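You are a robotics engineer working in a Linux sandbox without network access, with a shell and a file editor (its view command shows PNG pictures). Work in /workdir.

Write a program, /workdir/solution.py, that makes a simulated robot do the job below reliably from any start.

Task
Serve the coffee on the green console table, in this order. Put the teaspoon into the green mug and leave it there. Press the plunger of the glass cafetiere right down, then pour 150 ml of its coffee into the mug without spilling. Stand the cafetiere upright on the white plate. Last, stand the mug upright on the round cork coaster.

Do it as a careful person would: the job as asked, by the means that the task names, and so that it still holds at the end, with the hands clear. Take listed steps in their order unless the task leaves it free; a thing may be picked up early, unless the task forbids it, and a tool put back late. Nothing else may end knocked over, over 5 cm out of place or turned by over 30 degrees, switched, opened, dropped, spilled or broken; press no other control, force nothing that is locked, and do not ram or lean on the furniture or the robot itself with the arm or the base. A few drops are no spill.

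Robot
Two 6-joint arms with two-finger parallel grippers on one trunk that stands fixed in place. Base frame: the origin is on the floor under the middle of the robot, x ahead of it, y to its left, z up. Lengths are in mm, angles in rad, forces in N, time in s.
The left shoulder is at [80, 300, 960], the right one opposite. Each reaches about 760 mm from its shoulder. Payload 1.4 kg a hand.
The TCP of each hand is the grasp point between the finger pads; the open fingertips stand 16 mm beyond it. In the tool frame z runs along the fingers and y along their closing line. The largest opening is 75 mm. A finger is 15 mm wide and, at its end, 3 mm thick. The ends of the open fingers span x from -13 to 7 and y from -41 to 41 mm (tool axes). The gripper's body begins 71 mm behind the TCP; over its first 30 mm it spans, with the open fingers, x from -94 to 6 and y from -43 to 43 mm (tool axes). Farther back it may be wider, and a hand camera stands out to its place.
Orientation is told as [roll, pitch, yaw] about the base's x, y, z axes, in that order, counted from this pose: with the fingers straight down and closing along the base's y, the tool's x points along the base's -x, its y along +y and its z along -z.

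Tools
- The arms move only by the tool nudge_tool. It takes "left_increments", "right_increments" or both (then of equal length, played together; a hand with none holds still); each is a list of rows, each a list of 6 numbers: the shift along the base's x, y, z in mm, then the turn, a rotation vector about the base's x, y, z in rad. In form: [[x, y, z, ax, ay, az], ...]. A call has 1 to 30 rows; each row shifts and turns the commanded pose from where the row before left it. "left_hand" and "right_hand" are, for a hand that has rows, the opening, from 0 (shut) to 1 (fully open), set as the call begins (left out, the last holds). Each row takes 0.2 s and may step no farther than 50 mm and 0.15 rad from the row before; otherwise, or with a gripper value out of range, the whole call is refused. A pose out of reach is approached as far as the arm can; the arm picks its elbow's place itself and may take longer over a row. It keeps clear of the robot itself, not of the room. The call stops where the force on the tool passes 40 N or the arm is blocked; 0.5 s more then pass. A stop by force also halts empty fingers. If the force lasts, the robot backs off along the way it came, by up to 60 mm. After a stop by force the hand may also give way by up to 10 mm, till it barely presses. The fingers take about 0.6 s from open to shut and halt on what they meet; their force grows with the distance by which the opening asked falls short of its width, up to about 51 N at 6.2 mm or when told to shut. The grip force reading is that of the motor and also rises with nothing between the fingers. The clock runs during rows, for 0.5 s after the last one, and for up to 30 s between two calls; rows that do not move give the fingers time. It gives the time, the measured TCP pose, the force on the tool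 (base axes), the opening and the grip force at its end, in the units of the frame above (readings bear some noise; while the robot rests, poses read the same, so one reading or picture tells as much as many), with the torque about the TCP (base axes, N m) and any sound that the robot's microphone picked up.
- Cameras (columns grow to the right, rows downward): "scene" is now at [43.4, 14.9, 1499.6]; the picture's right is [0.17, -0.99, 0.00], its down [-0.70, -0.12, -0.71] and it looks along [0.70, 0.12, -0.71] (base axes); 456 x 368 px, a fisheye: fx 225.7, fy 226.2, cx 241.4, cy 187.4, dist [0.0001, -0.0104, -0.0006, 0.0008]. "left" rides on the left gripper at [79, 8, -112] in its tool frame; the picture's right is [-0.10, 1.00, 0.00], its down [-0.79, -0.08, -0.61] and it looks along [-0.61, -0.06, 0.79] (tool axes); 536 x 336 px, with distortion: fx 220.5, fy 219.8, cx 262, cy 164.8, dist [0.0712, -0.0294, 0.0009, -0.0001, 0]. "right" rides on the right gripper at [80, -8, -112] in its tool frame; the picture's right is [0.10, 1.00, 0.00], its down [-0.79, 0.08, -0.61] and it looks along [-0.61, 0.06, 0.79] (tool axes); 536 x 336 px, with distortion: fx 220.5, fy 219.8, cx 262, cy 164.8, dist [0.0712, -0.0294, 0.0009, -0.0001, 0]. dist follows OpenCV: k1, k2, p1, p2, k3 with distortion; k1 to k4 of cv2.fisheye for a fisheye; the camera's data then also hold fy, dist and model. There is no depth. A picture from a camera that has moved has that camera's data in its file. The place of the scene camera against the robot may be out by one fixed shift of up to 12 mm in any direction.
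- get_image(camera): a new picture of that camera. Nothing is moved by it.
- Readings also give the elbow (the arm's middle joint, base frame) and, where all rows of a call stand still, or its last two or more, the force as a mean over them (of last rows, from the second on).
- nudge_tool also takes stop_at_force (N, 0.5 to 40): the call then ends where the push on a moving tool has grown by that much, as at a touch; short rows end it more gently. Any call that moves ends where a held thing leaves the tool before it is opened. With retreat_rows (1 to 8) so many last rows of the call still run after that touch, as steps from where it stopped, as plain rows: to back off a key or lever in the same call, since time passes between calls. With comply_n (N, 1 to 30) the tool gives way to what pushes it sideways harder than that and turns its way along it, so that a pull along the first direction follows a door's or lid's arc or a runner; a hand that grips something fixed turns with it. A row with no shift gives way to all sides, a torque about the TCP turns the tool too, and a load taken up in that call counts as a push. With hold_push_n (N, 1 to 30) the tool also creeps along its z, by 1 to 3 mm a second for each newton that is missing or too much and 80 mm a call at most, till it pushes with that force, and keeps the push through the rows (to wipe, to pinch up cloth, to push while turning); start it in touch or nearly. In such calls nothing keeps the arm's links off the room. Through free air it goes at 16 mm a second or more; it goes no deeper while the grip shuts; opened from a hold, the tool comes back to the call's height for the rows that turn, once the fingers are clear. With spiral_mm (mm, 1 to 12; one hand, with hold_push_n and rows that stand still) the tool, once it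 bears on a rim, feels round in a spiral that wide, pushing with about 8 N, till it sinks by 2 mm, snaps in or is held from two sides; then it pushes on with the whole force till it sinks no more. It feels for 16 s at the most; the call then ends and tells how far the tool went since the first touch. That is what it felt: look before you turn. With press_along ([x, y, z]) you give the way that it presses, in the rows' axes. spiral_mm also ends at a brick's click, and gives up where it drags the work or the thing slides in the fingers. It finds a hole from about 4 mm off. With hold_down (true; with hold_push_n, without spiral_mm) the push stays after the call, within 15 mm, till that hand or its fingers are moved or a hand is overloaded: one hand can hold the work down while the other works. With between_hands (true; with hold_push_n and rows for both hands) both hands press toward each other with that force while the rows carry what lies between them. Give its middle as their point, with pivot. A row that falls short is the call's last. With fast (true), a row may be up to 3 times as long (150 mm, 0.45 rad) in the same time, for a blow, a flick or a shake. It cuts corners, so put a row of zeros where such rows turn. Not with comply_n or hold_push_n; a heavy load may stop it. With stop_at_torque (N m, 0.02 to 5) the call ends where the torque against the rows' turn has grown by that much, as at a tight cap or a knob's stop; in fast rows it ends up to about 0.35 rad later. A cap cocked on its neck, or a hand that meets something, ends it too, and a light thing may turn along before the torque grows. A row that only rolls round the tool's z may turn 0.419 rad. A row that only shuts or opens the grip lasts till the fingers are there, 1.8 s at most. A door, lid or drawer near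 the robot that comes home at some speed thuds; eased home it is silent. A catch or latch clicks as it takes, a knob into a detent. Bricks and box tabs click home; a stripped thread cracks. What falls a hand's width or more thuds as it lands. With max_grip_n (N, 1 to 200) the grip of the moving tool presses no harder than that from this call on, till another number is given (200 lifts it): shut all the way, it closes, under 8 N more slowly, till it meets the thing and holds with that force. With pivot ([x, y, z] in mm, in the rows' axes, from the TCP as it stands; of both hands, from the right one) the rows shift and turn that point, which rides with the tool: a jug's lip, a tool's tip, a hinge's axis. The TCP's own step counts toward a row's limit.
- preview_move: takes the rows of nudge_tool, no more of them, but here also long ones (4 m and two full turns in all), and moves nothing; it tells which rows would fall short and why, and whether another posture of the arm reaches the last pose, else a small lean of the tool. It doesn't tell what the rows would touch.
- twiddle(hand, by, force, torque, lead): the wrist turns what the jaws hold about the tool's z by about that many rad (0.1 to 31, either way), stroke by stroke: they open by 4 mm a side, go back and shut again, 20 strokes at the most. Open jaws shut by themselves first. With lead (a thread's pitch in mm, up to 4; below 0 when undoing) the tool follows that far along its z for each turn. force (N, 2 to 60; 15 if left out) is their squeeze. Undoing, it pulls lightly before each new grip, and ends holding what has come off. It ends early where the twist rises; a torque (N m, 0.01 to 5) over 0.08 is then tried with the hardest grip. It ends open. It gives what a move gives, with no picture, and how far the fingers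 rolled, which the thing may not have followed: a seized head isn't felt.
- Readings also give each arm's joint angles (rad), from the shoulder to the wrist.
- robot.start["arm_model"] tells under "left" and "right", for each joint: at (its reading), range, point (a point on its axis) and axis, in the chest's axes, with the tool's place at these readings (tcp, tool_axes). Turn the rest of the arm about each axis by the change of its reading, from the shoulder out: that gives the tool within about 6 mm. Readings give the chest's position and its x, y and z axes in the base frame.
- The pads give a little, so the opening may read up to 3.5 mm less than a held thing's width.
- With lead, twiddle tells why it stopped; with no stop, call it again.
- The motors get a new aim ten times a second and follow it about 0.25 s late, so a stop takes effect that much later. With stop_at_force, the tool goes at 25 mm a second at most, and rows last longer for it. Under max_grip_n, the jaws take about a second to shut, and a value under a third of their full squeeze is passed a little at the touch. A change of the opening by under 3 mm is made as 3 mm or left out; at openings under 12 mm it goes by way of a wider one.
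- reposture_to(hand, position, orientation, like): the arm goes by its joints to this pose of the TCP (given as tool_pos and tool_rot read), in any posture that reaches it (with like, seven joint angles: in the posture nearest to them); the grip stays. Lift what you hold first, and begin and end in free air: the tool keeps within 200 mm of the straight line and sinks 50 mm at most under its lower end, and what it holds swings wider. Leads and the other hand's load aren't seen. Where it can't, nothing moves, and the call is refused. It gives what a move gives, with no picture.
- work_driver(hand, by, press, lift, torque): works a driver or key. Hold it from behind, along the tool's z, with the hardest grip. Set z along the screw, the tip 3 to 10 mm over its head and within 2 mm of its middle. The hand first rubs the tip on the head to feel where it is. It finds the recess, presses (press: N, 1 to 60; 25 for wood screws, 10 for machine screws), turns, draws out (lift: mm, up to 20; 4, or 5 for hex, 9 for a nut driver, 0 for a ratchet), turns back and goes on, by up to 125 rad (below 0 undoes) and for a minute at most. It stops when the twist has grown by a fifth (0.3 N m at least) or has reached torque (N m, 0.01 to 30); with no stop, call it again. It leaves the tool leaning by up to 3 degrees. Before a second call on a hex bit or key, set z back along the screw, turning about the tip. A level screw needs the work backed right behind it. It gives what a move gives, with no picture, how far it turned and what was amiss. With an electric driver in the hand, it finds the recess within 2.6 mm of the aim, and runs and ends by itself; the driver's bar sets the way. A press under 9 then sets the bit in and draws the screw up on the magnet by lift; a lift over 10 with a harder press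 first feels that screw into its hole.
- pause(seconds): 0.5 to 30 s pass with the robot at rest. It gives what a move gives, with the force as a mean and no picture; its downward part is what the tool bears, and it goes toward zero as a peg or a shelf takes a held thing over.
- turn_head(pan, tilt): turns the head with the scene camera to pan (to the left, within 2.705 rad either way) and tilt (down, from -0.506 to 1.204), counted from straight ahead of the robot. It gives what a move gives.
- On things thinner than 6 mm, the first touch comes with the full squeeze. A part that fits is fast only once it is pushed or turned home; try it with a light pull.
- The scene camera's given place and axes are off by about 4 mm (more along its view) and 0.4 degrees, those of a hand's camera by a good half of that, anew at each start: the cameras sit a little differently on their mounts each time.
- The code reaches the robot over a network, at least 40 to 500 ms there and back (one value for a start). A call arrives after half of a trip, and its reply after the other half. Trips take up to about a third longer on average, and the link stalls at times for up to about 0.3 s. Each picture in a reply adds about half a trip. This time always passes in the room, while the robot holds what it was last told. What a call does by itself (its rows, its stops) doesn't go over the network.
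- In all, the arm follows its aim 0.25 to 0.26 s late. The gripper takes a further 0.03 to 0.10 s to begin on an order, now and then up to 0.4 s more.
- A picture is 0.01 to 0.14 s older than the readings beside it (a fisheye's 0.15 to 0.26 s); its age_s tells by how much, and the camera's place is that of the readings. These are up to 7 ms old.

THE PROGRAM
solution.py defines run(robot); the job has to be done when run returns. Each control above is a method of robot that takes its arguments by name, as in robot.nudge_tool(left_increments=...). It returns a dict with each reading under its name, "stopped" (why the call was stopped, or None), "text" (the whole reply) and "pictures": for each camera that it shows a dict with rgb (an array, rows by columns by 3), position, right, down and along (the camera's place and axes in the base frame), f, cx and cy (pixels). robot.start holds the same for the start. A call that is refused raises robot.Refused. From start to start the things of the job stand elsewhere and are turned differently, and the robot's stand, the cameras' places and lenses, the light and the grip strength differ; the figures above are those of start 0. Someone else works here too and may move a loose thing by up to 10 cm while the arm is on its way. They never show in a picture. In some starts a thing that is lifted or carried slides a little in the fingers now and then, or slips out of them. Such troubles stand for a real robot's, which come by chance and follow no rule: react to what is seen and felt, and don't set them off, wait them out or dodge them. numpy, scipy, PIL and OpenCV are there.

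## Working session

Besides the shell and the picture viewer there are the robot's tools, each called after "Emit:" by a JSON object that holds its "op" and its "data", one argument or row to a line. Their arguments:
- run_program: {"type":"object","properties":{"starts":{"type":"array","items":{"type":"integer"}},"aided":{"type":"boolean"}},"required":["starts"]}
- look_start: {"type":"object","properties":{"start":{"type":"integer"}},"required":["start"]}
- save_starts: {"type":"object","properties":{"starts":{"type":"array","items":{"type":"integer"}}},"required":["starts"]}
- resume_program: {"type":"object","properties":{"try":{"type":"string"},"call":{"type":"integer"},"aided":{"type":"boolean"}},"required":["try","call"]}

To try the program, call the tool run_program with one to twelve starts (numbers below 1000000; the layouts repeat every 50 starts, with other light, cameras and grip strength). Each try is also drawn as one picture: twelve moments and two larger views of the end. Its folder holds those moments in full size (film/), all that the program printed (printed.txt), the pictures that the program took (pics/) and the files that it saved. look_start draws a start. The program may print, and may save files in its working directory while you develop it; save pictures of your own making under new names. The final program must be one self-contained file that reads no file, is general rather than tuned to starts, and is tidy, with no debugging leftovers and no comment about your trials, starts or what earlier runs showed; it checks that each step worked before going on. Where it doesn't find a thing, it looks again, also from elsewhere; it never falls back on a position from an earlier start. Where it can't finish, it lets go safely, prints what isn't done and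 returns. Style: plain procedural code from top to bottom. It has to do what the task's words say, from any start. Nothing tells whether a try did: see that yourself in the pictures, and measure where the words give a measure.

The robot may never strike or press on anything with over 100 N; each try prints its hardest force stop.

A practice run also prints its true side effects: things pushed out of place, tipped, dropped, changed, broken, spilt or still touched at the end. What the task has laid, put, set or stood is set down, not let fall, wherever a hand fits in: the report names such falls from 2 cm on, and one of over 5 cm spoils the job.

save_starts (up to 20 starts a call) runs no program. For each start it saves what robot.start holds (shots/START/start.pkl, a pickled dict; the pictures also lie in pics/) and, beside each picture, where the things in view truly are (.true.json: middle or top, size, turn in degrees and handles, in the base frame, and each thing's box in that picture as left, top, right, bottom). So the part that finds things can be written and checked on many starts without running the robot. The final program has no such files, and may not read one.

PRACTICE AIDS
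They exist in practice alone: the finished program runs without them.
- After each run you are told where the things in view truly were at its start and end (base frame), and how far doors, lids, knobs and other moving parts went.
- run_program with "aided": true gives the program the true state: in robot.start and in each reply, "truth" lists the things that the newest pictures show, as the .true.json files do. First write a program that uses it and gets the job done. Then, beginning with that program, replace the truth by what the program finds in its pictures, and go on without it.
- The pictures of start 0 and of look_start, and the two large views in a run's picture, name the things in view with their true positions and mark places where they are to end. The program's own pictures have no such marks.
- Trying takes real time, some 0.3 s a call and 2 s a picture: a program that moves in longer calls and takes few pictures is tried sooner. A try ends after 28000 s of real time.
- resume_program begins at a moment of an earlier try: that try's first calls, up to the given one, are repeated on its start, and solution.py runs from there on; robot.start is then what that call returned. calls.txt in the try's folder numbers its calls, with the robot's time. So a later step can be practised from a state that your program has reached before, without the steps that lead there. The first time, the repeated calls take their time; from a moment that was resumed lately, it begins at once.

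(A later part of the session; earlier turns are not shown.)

```bash
cd /workdir && wc -l src/*.py && cat build.sh && ls runs | tail -20 && cat src/p5.py
```

```text
    21 src/collect.py
    92 src/dev.py
   180 src/p1.py
   379 src/p2.py
   211 src/p3.py
   461 src/p4.py
   414 src/p5.py
   187 src/p6.py
    48 src/p9.py
     3 src/x0.py
    15 src/x1.py
    31 src/x2.py
    16 src/x3.py
    19 src/x4.py
    20 src/x5.py
  2097 total
#!/bin/bash
# build.sh            -> final ; build.sh exp.py -> dev build with exp.py (defines TRACE, dev_run)
cd /workdir
if [ -z "$1" ]; then cat src/p[1-9].py > solution.py; else cat src/p[1-9].py "$1" src/dev.py > solution.py; fi
python -m py_compile solution.py && wc -l solution.py
037_start118
037_start120
037_start121
037_start122
037_start127
037_start128
037_start129
038_start130
038_start131
038_start132
038_start134
038_start135
038_start136
038_start137
038_start139
038_start142
038_start145
039_start137
040_start137
041_start137


# ---------------------------------------------------------------- the plunger

KNOB_GAP = 52.0
KNOB_RETREAT = np.array([0.0, 0.0, -70.0])
POT_GAP = 41.0
POT_GRIP = (np.array([95.0, 11.0, 72.0]), aim(90 * DEG, 18 * DEG))      # from the side, one finger inside the handle
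POT_STANDOFFS = [np.array([0.0, -95.0, 20.0]), np.array([0.0, -45.0, 4.0])]
POT_LOAD = (8.7, (np.array([3.0, 0.0, 75.0]) - POT_GRIP[0]) @ POT_GRIP[1])


def knob_pose(s, height, heading, pitch):
    """The tool on the knob. Fingers that point upward to reach it come level as it sinks toward the lid."""
    return place(s, "pot") + (height + 2) * UP, aim(heading, max(pitch, (2 - 0.2 * (height - KNOB_DOWN)) * DEG))


def knob_ease(s, hand, heading, pitch, pot_yaw):
    """How easily the hand comes up to the knob this way and takes it down, with the cafetiere turned so."""
    middle = place(s, "pot")[:2]
    solids = np.vstack([obstacles(s, ["pot"]), cylinders("pot", np.r_[middle, pot_yaw])[3:], [*middle, 50, TABLE + 182, 0]])
    poses = [knob_pose(s, height, heading, pitch) for height in np.unique(np.linspace(s.knob, KNOB_DOWN, 3))]
    return ease(hand, poses + [shifted(poses[0], poses[0][1] @ KNOB_RETREAT)], solids, KNOB_GAP)


def knob_ways(s):
    """For each hand and pitch, a run of headings from which it might take the knob."""
    for hand, pitch in product(SIDE, np.array([16, 8, 24, 0, -10, -22]) * DEG):
        if pitch >= 0 or s.knob > KNOB_DOWN:
            yield hand, pitch, bearing(place(s, "pot") - shoulder(hand)) + np.arange(-70, 71, 10) * DEG


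def knob_height(s, views):
    heights = np.arange(KNOB_DOWN - 4, KNOB_UP + 5, 2.0)
    return heights[np.argmax([scores(s, views, "pot", knob_outline(h), s.x[None, SLOT["pot"]])[0] for h in heights])]


def take_knob(s, hand, height, heading, pitch):
    grip = compose(inverse(thing_pose(s, "pot")), knob_pose(s, height, heading, pitch))
    if not close_in(s, hand, "pot", grip, [grip[1] @ KNOB_RETREAT], KNOB_GAP):
        return False
    slide(s, hand, knob_pose(s, height, heading, pitch), 15)
    settle(s, hand)
    if 17 < set_fingers(s, hand, 0) < 30:
        return True
    s.handled.add("pot")
    let_go(s, hand, KNOB_GAP, KNOB_RETREAT)
    return False


def push_home(s, hand, heading, pitch):
    """Take the knob down, pushing harder step by step till it sinks no more. Gives how far it went."""
    arm, top = s.arm[hand], true_pose(s, hand)[0][2]
    poses = [knob_pose(s, height, heading, pitch) for height in np.linspace(s.knob, KNOB_DOWN, 21)[1:]]
    arm.centre, bottom = np.zeros(3), poses[-1]
    follow(s, hand, poses, -np.minimum(np.arange(len(poses)) + 1.0, 3.0))
    for push in np.arange(5.0, 24.0, 2.0):
        height = true_pose(s, hand)[0][2]
        stopped = follow(s, hand, [bottom] * 5, [0.5 - push] + [-push] * 4)
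        now = true_pose(s, hand)[0][2]
        if (stopped or height - now < 1.5) and now < bottom[0][2] + 10:
            break
    sunk = top - true_pose(s, hand)[0][2]
    follow(s, hand, [bottom] * 2, [arm.weight / 2, 0.0])
    return sunk


def press_plunger(s):
    """One attempt at pressing the plunger right down."""
    plans = [(knob_ease(s, hand, heading, pitch, yaw(s, "pot")) - 0.2 * abs(heading - headings.mean()), hand, heading, pitch)
             for hand, pitch, headings in knob_ways(s) for heading in headings]
    _, hand, heading, pitch = max(plans, key=lambda plan: plan[0])
    if not take_knob(s, hand, s.knob, heading, pitch):
        return False
    sunk = push_home(s, hand, heading, pitch)
    felt_home = s.knob - sunk < KNOB_DOWN + 6 or sunk < 5
    s.knob = max(KNOB_DOWN, s.knob - sunk)
    let_go(s, hand, KNOB_GAP, KNOB_RETREAT)
    s.knob = knob_height(s, [take(s, hand)])
    if s.knob < KNOB_DOWN + (15 if felt_home else 4):       # half hidden by the lid, it seems higher than it is
        s.knob = KNOB_DOWN
    s.handled.add("pot")
    return s.knob == KNOB_DOWN


def pot_grip_ease(s, pot_yaw, spots=None):
    """How easily the right hand could take the cafetiere by its handle and lift it, were it turned so."""
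    frame, solids = (place(s, "pot"), spin(UP * pot_yaw)), obstacles(s, ["pot"], spots)
    poses = [compose(frame, shifted(POT_GRIP, shift)) for shift in POT_STANDOFFS + [0 * UP]]
    return min(ease("right", poses, solids, POT_GAP, 10), ease("right", [shifted(poses[-1], 25 * UP)], solids, 12, 10, POT_LOAD))


def best_twist(s, spots=None):
    """(cost, angle): by how much the cafetiere should be turned on the spot so that its handle can be taken."""
    now, middle, solids, best = yaw(s, "pot"), place(s, "pot"), obstacles(s, ["pot"], spots), (np.inf, 0.0)
    spare = pot_grip_ease(s, now, spots)
    if spare > 0.5 and abs(wrap(now + 90 * DEG)) < 60 * DEG:
        return 1 - spare, 0.0

    def handle_room(angle):
        handle = np.array(cylinders("pot", np.r_[middle[:2], angle])[3:])
        return room_around(np.c_[handle[:, :2], handle[:, 4] + handle[:, 2] + middle[2] - TABLE, handle[:, 2]], solids)

    for goal, sense in product(np.arange(-140, -39, 10) * DEG, (1, -1)):
        angle, spare = sense * ((sense * (goal - now)) % (2 * np.pi)), pot_grip_ease(s, goal, spots)
        cost = 0.5 + abs(angle) / 4 + 2 * (1 - spare) + (goal + 95 * DEG) ** 2
        if spare > 0.1 and cost < best[0]:
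            rooms = [handle_room(a) for a in now + np.linspace(0, angle, 2 + int(abs(angle) / 0.15))]
            if min(rooms) > min(6, rooms[0] - 2):
                best = (cost, angle)
    return best


def twist_pot(s, angle):
    """Turn the cafetiere on the spot by its pressed knob, in one stroke toward this angle."""
    best = (-np.inf, None)
    for hand, pitch, headings in knob_ways(s):
        headings = headings[::int(np.sign(angle))]
        for i, first in enumerate(headings[:-1]):
            spare = 1.0
            for heading in headings[i:i + 9]:
                stroke = np.clip(heading - first, -abs(angle), abs(angle))
                spare = min(spare, knob_ease(s, hand, first + stroke, pitch, yaw(s, "pot") + stroke))
                if spare < 0.3:
                    break
                merit = abs(stroke) + 0.4 * spare - 0.1 * abs(first + stroke / 2 - headings.mean())
                if merit > best[0] and stroke:
                    best = (merit, (hand, pitch, first, stroke))
                if abs(stroke) >= abs(angle):
                    break
    if best[1] is None:
        return
    hand, pitch, first, stroke = best[1]
    if take_knob(s, hand, KNOB_DOWN - 5, first, pitch):
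        slide(s, hand, knob_pose(s, KNOB_DOWN - 6, first + stroke, pitch), turn=0.07)
        s.x[SLOT["pot"]][2] += stroke
        let_go(s, hand, KNOB_GAP, KNOB_RETREAT)
        s.handled.add("pot")


# ---------------------------------------------------------------- carrying

MUG_GAP = 36.0
MUG_RETREAT = np.array([-15.0, 0.0, -65.0])
LETTING_GO = {"mug": (MUG_GAP, MUG_RETREAT), "pot": (POT_GAP, POT_STANDOFFS[0] @ POT_GRIP[1])}
HELD_GAP = {"mug": (2.0, 12.0), "pot": (7.0, 17.0)}
DROOP = {"mug": 0.5, "pot": 0.045}      # how far a thing tips in the fingers, in rad per N m
LIFT = {"mug": 20.0, "pot": 26.0, "coaster": 22.0, "plate": 42.0}       # to carry a thing, or to bring it over one


def hold(s, hand, name, grip, load):
    """Note that a hand has gripped a thing, whose load (weight and centre) will tip it a little in the fingers."""
    arm, torque = s.arm[hand], load[0] * np.cross(UP, grip[1] @ load[1]) / 1000
    s.held, arm.home, arm.planned, (arm.load, arm.centre) = name, s.x[SLOT[name]].copy(), grip, load
    arm.grip, arm.squeeze = (grip[0], spin(-DROOP[name] * torque) @ grip[1]), s.reading[hand + "_gripper_force"]


def still_holds(s, hand):
    return HELD_GAP[s.held][0] < finger_gap(s, hand) < HELD_GAP[s.held][1]


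def holds_tight(s, hand):
    return still_holds(s, hand) and s.reading[hand + "_gripper_force"] > 0.7 * s.arm[hand].squeeze


def held_frame(s, hand):
    return compose(true_pose(s, hand), inverse(s.arm[hand].grip))


def spot_of(frame):
    return np.r_[frame[0][:2], bearing(frame[1][:, 1]) - np.pi / 2]


def mug_slid(s, hand):
    """See by the hand's camera how the mug hangs in the fingers, and allow for that at its foot. Gives how far it slid."""
    arm, view, tcp = s.arm[hand], take(s, hand), true_pose(s, hand)[0]
    arm.grip = arm.planned[0], arm.grip[1]
    camera, (origin, axes) = camera_pose(view, s.x), held_frame(s, hand)

    def layout(step):
        turn = spin(6 * DEG * step[3:])
        return camera, [(tcp + 4.0 * step[:3] + turn @ (origin - tcp), turn @ axes)]

    step = fit(s, view, {"mug": mug_outline()}, layout, 6)[0]
    shift = np.clip((origin - layout(step)[1][0][0]) @ axes, -25, 25)
    arm.grip = shifted(arm.grip, shift)
    return shift[2]


def pot_unmoved(s, hand):
    """Whether the hand's camera shows the cafetiere's upper half as it did at the last look."""
    arm = s.arm[hand]
    before, arm.view = arm.view, take(s, hand)
    corners = project(before, compose(POT_GRIP, before.mount), np.array([(30, -40, 85), (-25, -40, 165)]))
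    (left, top), (right, bottom) = np.sort(corners, 0).astype(int)
    old, new = (np.gradient(cv2.GaussianBlur(view.shades[LIGHT], (0, 0), 1.5), axis=0)[top:bottom, left:right]
                for view in (before, arm.view))
    old, new = (np.clip(np.nan_to_num(edges), -0.06, 0.06) for edges in (old[14:-14, 14:-14], new))
    return cv2.matchTemplate(new, old, cv2.TM_CCORR_NORMED).max() > 0.35


def sits_firmly(s, hand):
    """Whether the held thing is still where it was gripped. A picture that tells otherwise time after time is not believed."""
    unmoved = mug_slid(s, hand) < 8 and finger_gap(s, hand) > 4 if s.held == "mug" else pot_unmoved(s, hand)
    s.regrips = 0 if unmoved else s.regrips + 1
    if unmoved or s.regrips > 5:
        return True
    if s.held == "pot":         # it may have sunk till its foot touched something
        s.arm[hand].grip = shifted(s.arm[hand].grip, (s.base["pot"] - TABLE - 10) * UP)
    return False


def haul(s, hand, frames):
    """Lead the held thing through frames, taking up its weight first. False if the arm did not follow or the grip gives."""
    if not still_holds(s, hand):
        return False
    arm, weights = s.arm[hand], None
    poses = [compose(frame, arm.grip) for frame in frames]
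    if not arm.weight:
        poses = [between_poses(arm.goal, poses[0], share) for share in (0.1, 0.25, 0.45, 0.7)] + poses
        weights = arm.load * np.minimum(np.arange(1, len(poses) + 1) / 4, 1)
    stopped = follow(s, hand, poses, weights)
    s.x[SLOT[s.held]], s.base[s.held] = spot_of(held_frame(s, hand)), held_frame(s, hand)[0][2]
    return not stopped and pose_error(s, hand) < 45 and holds_tight(s, hand)


def low_way(s, hand, end, lift):
    """The frames of the roomiest way to take the held thing to a spot, just above the table; None if none is clear."""
    solids, other, best = obstacles(s, [s.held]), balls_now(s, other_hand(hand)), (-22.0, None)
    start = s.x[SLOT[s.held]]
    end = np.r_[end[:2], start[2] + wrap(end[2] - start[2])]
    aside = np.cross(UP, unit((end - start) * [1, 1, 0]))
    for offset, share in product((0, 40, -40, 80, -80, 120, -120, 170, -170), (0.5, 0.2, 0.8)):
        via = start + [share, share, 1] * (end - start) + offset * aside
        if offset and not bare_table(s, via, 35):
            continue
        spots = resample(np.array([start, via, end]) * [1, 1, 150], 15) / [1, 1, 150]
        frames = [(np.r_[spot[:2], TABLE + lift], spin(UP * spot[2])) for spot in spots]
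        rooms = np.array([min(room_beside(s.held, spot, lift - 10, solids),
                              room_around(other - [0, 0, lift, 0], np.array(cylinders(s.held, spot, s.knob))),
                              25 * ease(hand, [compose(frame, s.arm[hand].grip)], solids, 12, 25, other=other))
                          for spot, frame in zip(spots, frames)])
        room = np.min(rooms - np.minimum(20, np.minimum(rooms[0], rooms[-1])))
        if room > best[0]:
            best = (room, frames)
        if room > -2:
            break
    return best[1]


def legs_of(s, hand, way):
    """The way cut where the grip is to be checked: before passing over anything and, with the cafetiere, often after."""
    arm, solids = s.arm[hand], obstacles(s, [s.held])
    clear = len(list(takewhile(lambda frame: room_beside(s.held, spot_of(frame), 0, solids) > 8, way)))
    if clear == len(way):
        return [way]
    bearable = [i for i, frame in enumerate(way[:-1]) if give(hand, compose(frame, arm.grip), (arm.load, arm.centre)) < 75]
    halts = [max([0] + [i for i in bearable if i < clear])]
    for i in bearable:
        if s.held == "pot" and i > halts[-1] and length(way[i][0] - way[halts[-1]][0]) > 30:
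            halts.append(i)
    return [way[first + 1:last + 1] for first, last in zip([-1] + halts, halts + [len(way)])]


def carry(s, hand, end, lift):
    """Take the held thing to just above a spot, checking the grip on the way. Whether it got there."""
    way = end is not None and low_way(s, hand, end, lift)
    if not way:
        return False
    first, *legs = legs_of(s, hand, way)
    if not haul(s, hand, first) or legs and not sits_firmly(s, hand):
        return False
    for leg in legs:
        arrived = haul(s, hand, leg)
        if s.held == "pot" and still_holds(s, hand) and not sits_firmly(s, hand):
            return carry(s, hand, end, lift)        # this lifts it clear first
        if not arrived:
            return False
    settle(s, hand, 3)
    return holds_tight(s, hand)


def set_down(s, hand, spot):
    """Lower the held thing onto the spot below it and let that take its weight over."""
    if s.held == "mug":
        mug_slid(s, hand)
    arm, frame = s.arm[hand], frame_at(s, spot)
    low, standing = compose(frame, arm.grip), compose(frame, (arm.grip[0], arm.planned[1]))
    above = shifted(low, max(8.0, arm.goal[0][2] - low[0][2] - 10) * UP)
    down, shares = line(arm.goal, above, 7) + line(above, low, 7), np.array([0.2, 0.4, 0.6, 0.8, 1.0, 1.0])
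    poses = down + [between_poses(low, standing, share) for share in shares]
    follow(s, hand, poses, [arm.weight] * len(down) + list(arm.weight * (1 - shares)))
    s.x[SLOT[s.held]], s.base[s.held], arm.weight = spot, frame[0][2], 0.0


def release(s, hand):
    """Let go of the held thing. If it is still in the air, stand it down first: here, or else where it came from."""
    arm, name = s.arm[hand], s.held
    if arm.weight and still_holds(s, hand):
        here, drawn_back = s.x[SLOT[name]].copy(), shifted(arm.goal, 0.6 * arm.goal[1] @ LETTING_GO[name][1])
        room = room_beside(name, here, 20 * (floor_at(s, here) > TABLE), obstacles(s, [name]))
        if room < 0 or joint_margin(joints_for(hand, drawn_back)) < 0:
            haul(s, hand, low_way(s, hand, arm.home, LIFT["plate"]) or [frame_at(s, here, LIFT[name])])
        if still_holds(s, hand):
            set_down(s, hand, s.x[SLOT[name]].copy())
    let_go(s, hand, *LETTING_GO[name])


def stand_on(s, hand, name, plan):
    """Take the held thing to the plate or the coaster and stand it there, at the spot that a plan gives."""
    for _ in range(2):
        spot = plan()
        if not carry(s, hand, spot, LIFT[name]):
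            break
        if not has_moved(s, name):
            set_down(s, hand, spot)
            break
    release(s, hand)


# ---------------------------------------------------------------- moving the mug

def sticking_out(s):
    """The bearings of the mug's handle and of the spoon's stem, in the mug's frame."""
    return np.array([0.0, s.lean or 0.0])


def mug_grips(s):
    """(cost, grip) for the pinches on the mug's rim with which the left hand can take it."""
    frame, solids, found = thing_pose(s, "mug"), obstacles(s, ["mug"]), []
    natural = bearing(frame[0] - shoulder("left")) - yaw(s, "mug")
    for offset, side, pitch in product(np.arange(-60, 61, 15) * DEG, (1, -1), np.array([48, 35, 60, 24]) * DEG):
        where = natural + offset + side * np.pi / 2
        grip = 40.5 * toward(where) + 92 * UP, aim(natural + offset, pitch)
        behind = wrap(sticking_out(s) - where) * side       # the fingers come in from this side
        crowded = np.max(ramp(np.abs(behind - 10 * DEG), 75 * DEG, 45 * DEG))
        poses = [compose(frame, shifted(grip, shift)) for shift in (0 * UP, grip[1] @ MUG_RETREAT)]
        spare = ease("left", poses, solids, MUG_GAP)
        if spare > 0.15 and crowded < 1:
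            found.append((2 * crowded + 1 - spare + (offset / 2) ** 2 + abs(pitch - 48 * DEG), grip))
    return by_cost(found)


def mug_move_ease(s, grip, spot):
    """How easily the left hand could stand the mug at a spot with this grip."""
    frame, solids = frame_at(s, spot), obstacles(s, ["mug", "coaster"])
    poses = [compose(frame, shifted(grip, shift)) for shift in (0 * UP, grip[1] @ MUG_RETREAT)]
    return min(ease("left", poses, solids, MUG_GAP), room_beside("mug", spot, 0, solids) / 15)


def lift_mug(s, grip):
    """Take the mug by its rim and lift it a little. Whether the left hand has it."""
    if not close_in(s, "left", "mug", grip, [grip[1] @ MUG_RETREAT + 15 * UP], MUG_GAP):
        return False
    origin, axes = frame = thing_pose(s, "mug")
    slide(s, "left", compose(frame, shifted(grip, -25 * grip[1][:, 2])), 15)
    settle(s, "left", 3.5)
    slide(s, "left", compose(frame, grip), 9)
    settle(s, "left", 4, 1)
    set_fingers(s, "left", 0)
    hold(s, "left", "mug", grip, (3.4 + 0.0098 * s.poured, (np.array([3.0, 0.0, 45.0]) - grip[0]) @ grip[1]))
    if haul(s, "left", [(np.r_[origin[:2], TABLE + LIFT["mug"]], axes)]):
        settle(s, "left", 5, 1)
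        return True
    release(s, "left")
    return False


def best_mug_move(s, keep_off=()):
    """(cost, grip, spot) for standing the mug where it can be filled and lets the cafetiere be taken."""
    now, grips, solids, spots = s.x[SLOT["mug"]], mug_grips(s)[:16], np.vstack([obstacles(s, ["mug"]), *keep_off]), []
    for x, y in product(range(400, 626, 25), range(-88, 361, 28)):
        if bare_table(s, np.array([x, y]), 62):
            for turn in np.arange(-90, 91, 30) * DEG:
                spot = np.array([x, y, now[2] + turn])
                room = room_beside("mug", spot, 0, solids)
                if room > 15 and length(spot - now) > 20:
                    spots.append((min(best_pour(s, spot)[0], 9.0) + length(spot[:2] - now[:2]) / 200 + 0.2 * abs(turn)
                                  + ramp(room, 45, 15), spot))
    best = (np.inf, None, None)
    for cost, spot in by_cost(spots)[:120]:
        if cost < best[0] - 0.5:
            cost_of_move, grip = cheapest((own + 4 * (1 - mug_move_ease(s, grip, spot)), grip) for own, grip in grips)
            if cost_of_move < 4 and cost + cost_of_move < best[0]:
                total = cost + cost_of_move + best_twist(s, {"mug": spot})[0]
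                best = (total, grip, spot) if total < best[0] else best
    return best


def move_mug(s, move):
    _, grip, spot = move
    if grip and lift_mug(s, grip):
        if carry(s, "left", spot, LIFT["mug"]):
            set_down(s, "left", spot)
        release(s, "left")


def coaster_spot(s, grip):
    """(cost, spot) for standing the mug on the coaster with this grip."""
    spots = {turn: np.r_[place(s, "coaster")[:2], yaw(s, "mug") + turn] for turn in np.arange(-90, 91, 15) * DEG}
    eases = {turn: mug_move_ease(s, grip, spot) for turn, spot in spots.items()}
    return cheapest((4 * (1 - eases[turn]) + 0.1 * abs(turn), spots[turn]) for turn in spots if eases[turn] > -0.2)


def mug_onto_coaster(s):
    """One attempt at standing the mug on the coaster, unless it stands there."""
    if length(place(s, "coaster")[:2] - place(s, "mug")[:2]) < 14:
        return True
    grip = cheapest((cost + coaster_spot(s, grip)[0], grip) for cost, grip in mug_grips(s))[1]
    if grip is None:
        move_mug(s, best_mug_move(s))
    elif lift_mug(s, grip):
        stand_on(s, "left", "coaster", lambda: coaster_spot(s, grip)[1])
    return False
```

```bash
cd /workdir && cat src/p6.py src/p9.py
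```

```text
# ---------------------------------------------------------------- pouring

LIP = np.array([-46.0, 0.0, 167.0])
WANTED_ML, ENOUGH_ML, RUN_ON_ML = 150.0, 140.0, 5.0
FIRST_TILT, LAST_TILT = 45 * DEG, 92 * DEG
EASY_SIDE = -125 * DEG      # with its handle this way, the upright cafetiere bends the wrist little


def pouring_frame(mug, side, tilt):
    """The cafetiere's frame when it is tilted so far toward the mug from this side (the bearing of its handle)."""
    axes, early = spin(UP * side) @ spin(-EY * tilt), ramp(tilt, FIRST_TILT, 0)
    out, height = 20 + 57 * early, max(LIFT["pot"] + 167 * np.cos(tilt), 112 + 45 * np.cos(tilt))
    return mug + out * toward(side) + height * UP - axes @ LIP, axes @ spin(UP * (EASY_SIDE - side) * early)


def best_pour(s, spot):
    """(cost, side) of the best way to pour into the mug, were it standing at this spot."""
    mug, best = np.r_[spot[:2], TABLE], (np.inf, None)
    solids = obstacles(s, ["pot", "mug"])
    for side in np.arange(-125, -64, 10) * DEG:
        frames = [pouring_frame(mug, side, tilt) for tilt in (0, FIRST_TILT, 88 * DEG)]
        poses = [compose(frame, POT_GRIP) for frame in frames]
        crowded = np.max(ramp(np.abs(wrap(spot[2] + sticking_out(s) - side)), 85 * DEG, 50 * DEG))
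        bend = max(give("right", poses[0], POT_LOAD) - 5, give("right", poses[1], POT_LOAD))
        cost = 2 * crowded + (side + 95 * DEG) ** 2 + 3 * ramp(bend, 58, 74)
        if crowded < 1 and cost < best[0]:
            spare = ease("right", poses, solids, 12, 20, POT_LOAD)
            spare = min(spare, room_beside("pot", np.r_[frames[0][0][:2], EASY_SIDE], 10, solids) / 15)
            if spare > 0.2:
                best = min(best, (cost + 2 * (1 - spare), side))
    return best


def place_mug(s):
    """See to it that the mug stands where it can be filled and lets the cafetiere be taken. True if it did before."""
    cost_of_staying = best_pour(s, s.x[SLOT["mug"]])[0] + best_twist(s)[0]
    if cost_of_staying < 2.5:
        return True
    move = best_mug_move(s)
    if move[0] + 0.5 >= cost_of_staying:
        return cost_of_staying < np.inf
    move_mug(s, move)
    return False


def face_handle(s):
    """Turn the cafetiere till the right hand can take its handle. True if it could before."""
    cost, angle = best_twist(s)
    if angle:
        twist_pot(s, angle)
    return cost < np.inf and not angle


def take_pot(s):
    """Grip the cafetiere's handle. Whether the right hand has it."""
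    if not close_in(s, "right", "pot", POT_GRIP, POT_STANDOFFS, POT_GAP):
        return False
    settle(s, "right")
    slide(s, "right", compose(thing_pose(s, "pot"), POT_GRIP), 9)
    settle(s, "right", 4, 1)
    set_fingers(s, "right", 0)
    hold(s, "right", "pot", POT_GRIP, (POT_LOAD[0] - 0.0098 * s.poured, POT_LOAD[1]))
    s.arm["right"].view = take(s, "right")
    return still_holds(s, "right")


def tilting(s, side, start, end):
    """The cafetiere's frames from one tilt (left out) to another, over the mug."""
    tilts = np.linspace(start, end, max(4, int(abs(end - start) / (4.5 * DEG))) + 1)[1:]
    return [pouring_frame(place(s, "mug"), side, tilt) for tilt in tilts]


def pouring_spot(s, side):
    return np.r_[pouring_frame(place(s, "mug"), side, 0)[0][:2], EASY_SIDE]


def way_to_mug(s):
    """(side, frames): how to bring the held cafetiere up to the mug; None if that is barred."""
    side = best_pour(s, s.x[SLOT["mug"]])[1]
    way = side and low_way(s, "right", pouring_spot(s, side), LIFT["pot"])
    return way and (side, way)


def pouring_balls(s, side, way):
    """Balls that cover the right arm and the cafetiere on their way to the mug and all through the pour."""
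    balls = []
    for frame in (way + tilting(s, side, 0, LAST_TILT))[::3]:
        balls += [arm_balls("right", joints_for("right", compose(frame, POT_GRIP)), 12),
                  np.c_[frame[0] + np.outer([150, KNOB_DOWN], frame[1][:, 2]), [62, 14]]]
    return np.vstack(balls)


def watch_pour(s):
    """Note how full the mug is and where the knob is over it. False if either does not show or the cafetiere has slid."""
    arm, view = s.arm["right"], take(s, "left")
    mug, frame = mug_in_view(s, view), held_frame(s, "right")
    if mug is None:
        return False
    poured = coffee_in_mug(s, view, mug) or s.poured
    arm.weight, s.poured = arm.weight - 0.0098 * (poured - s.poured), poured
    knob = "knob", knob_outline(KNOB_DOWN, 16), shifted(frame, mug - place(s, "mug"))
    slid, strength = find_part(s, view, *knob, 22.0, 0.15)
    if strength > 0.4 and length(slid) > 28:
        return False
    slid, strength = find_part(s, view, *knob, 10.0)
    if strength > 0.3 and length(slid) > 6:
        arm.grip = shifted(arm.grip, -0.5 * slid @ frame[1])
    return strength > 0.25


def pour_on(s, side, tilt):
    """Tilt the cafetiere on from this tilt, in ever smaller steps, till the mug has its coffee. Gives the last tilt."""
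    before = [s.poured] * 2
    while tilt < LAST_TILT and (watch_pour(s) or watch_pour(s)):
        missing, gain = WANTED_ML - RUN_ON_ML - s.poured, max(0.0, (s.poured - before[-2]) / 2)
        before.append(s.poured)
        if missing < 0.5 + 0.3 * gain:
            break
        if pose_error(s, "right") > 9:
            learn_trim(s, "right")
        start, tilt = tilt, tilt + np.clip((missing - gain) / 80, 0.1, 1.3) * DEG
        if not haul(s, "right", tilting(s, side, start, tilt)):
            break
    return tilt


def fill_mug(s, side):
    """Pour, hold back and read the level once it is calm; top up if that is short. Gives the last tilt."""
    tilt = FIRST_TILT
    if not haul(s, "right", tilting(s, side, 0, tilt)):
        return tilt
    settle(s, "right", 4, 2)
    for _ in range(3):
        tilt = pour_on(s, side, tilt)
        if tilt == FIRST_TILT:
            break
        back, s.drained = max(FIRST_TILT, tilt - 14 * DEG), tilt >= LAST_TILT
        haul(s, "right", tilting(s, side, tilt, back))
        s.reading = s.robot.pause(seconds=2.5)
        if not watch_pour(s) or s.poured > ENOUGH_ML + 2 or s.drained:
            return back
        tilt -= 0.5 * DEG
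        haul(s, "right", tilting(s, side, back, tilt - 4 * DEG) + tilting(s, side, tilt - 4 * DEG, tilt))
    return tilt


def plate_spot(s):
    """The spot on the plate at which the right arm holds the cafetiere most easily; None if it cannot get there."""
    solids, plans = obstacles(s, ["pot"]), []
    for angle in np.arange(-160, -39, 10) * DEG:
        spot = np.r_[(place(s, "plate") - 5 * toward(angle))[:2], angle]        # its foot hangs a little toward the handle
        poses = [compose(frame_at(s, spot, lift), shifted(POT_GRIP, shift))
                 for lift, shift in ((30, 0 * UP), (0, 0 * UP), (0, POT_STANDOFFS[0]))]
        spare = min(ease("right", poses[:1], solids, 12, 10, POT_LOAD), ease("right", poses, solids, POT_GAP, 10))
        if spare > -0.5:
            plans.append((give("right", poses[0], POT_LOAD) / 30 - 2 * spare, spot))
    return cheapest(plans)[1]


def pour_coffee(s):
    """One attempt at the pour or at what it needs first; the cafetiere goes on to the plate in the same grip."""
    if s.drained or not (place_mug(s) and face_handle(s)):
        return False
    plan = take_pot(s) and way_to_mug(s)
    plan = plan and peep(s, -20 * DEG, pouring_balls(s, *plan)) and way_to_mug(s)
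    if plan and haul(s, "right", plan[1]) and sits_firmly(s, "right"):
        arm, side = s.arm["right"], plan[0]
        grip, tilt = arm.grip, fill_mug(s, side)
        arm.grip, arm.load = grip, arm.weight
        if haul(s, "right", tilting(s, side, tilt, 0)) and s.poured > ENOUGH_ML and sits_firmly(s, "right"):
            stand_on(s, "right", "plate", lambda: plate_spot(s))
    if s.held:
        release(s, "right")
    return s.poured > ENOUGH_ML


def pot_onto_plate(s):
    """One attempt at standing the cafetiere on the plate, unless it stands there."""
    if length(place(s, "plate")[:2] - place(s, "pot")[:2]) < 20:
        return True
    if face_handle(s) and take_pot(s):
        stand_on(s, "right", "plate", lambda: plate_spot(s))
    if s.held:
        release(s, "right")
    return False


# ---------------------------------------------------------------- the job

def begin(robot):
    """The program's state, with both hands raised from the table."""
    start = robot.start
    s = SimpleNamespace(robot=robot, reading=start, x=np.zeros(len(SPREAD)), cov=np.diag(SPREAD ** 2), known=set(),
                        handled=set(), held=None, seen={}, missed={}, base=dict.fromkeys(THINGS, TABLE), knob=KNOB_UP, lean=None,
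                        poured=0.0, drained=False, regrips=0, detours=0, pan=None, front=np.inf, clutter=np.zeros((0, 5)), views=[], first_views=[], mount={}, arm={})
    for hand in SIDE:
        pose = read_pose(start, hand)
        s.mount[hand] = compose(inverse(pose), camera_as_read(start["pictures"][hand]))
        s.arm[hand] = SimpleNamespace(command=pose, goal=pose, trim=np.zeros(6), way=np.zeros(6), weight=0.0, load=0.0,
                                      centre=np.zeros(3), grip=None, planned=None, home=None, view=None, squeeze=0.0, balls=NO_BALLS)
    for hand in SIDE:
        x, y, z = s.arm[hand].goal[0]
        slide(s, hand, (np.array([x - 15, y, max(z, TABLE + 108)]), aim(0, 72 * DEG)), 30)
    s.first_views = [take(s, hand) for hand in SIDE]
    return s


def serve(s):
    """The last step's attempt: it ends only when one look shows the cafetiere and the mug in their places."""
    return pot_onto_plate(s) and mug_onto_coaster(s)


def achieve(s, attempt, tries):
    """Look at the table and make an attempt, again and again till it tells that its step is done."""
    for _ in range(tries):
        if not (survey(s) or survey(s)):
            return False
        if attempt(s):
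            return True
    return False


def run(robot):
    s = begin(robot)
    steps = [(spoon_into_mug, 8, "the teaspoon is not in the mug"), (press_plunger, 6, "the plunger is not pressed down"),
             (pour_coffee, 14, "the 150 ml are not poured"), (pot_onto_plate, 8, "the cafetiere is not on the plate"),
             (serve, 8, "the mug is not on the coaster")]
    for i, (attempt, tries, _) in enumerate(steps):
        if not achieve(s, attempt, tries):
            print("Not done: " + "; ".join(step[2] for step in steps[i:]) + ".")
            break
    for hand in SIDE:
        rest(s, hand)
```

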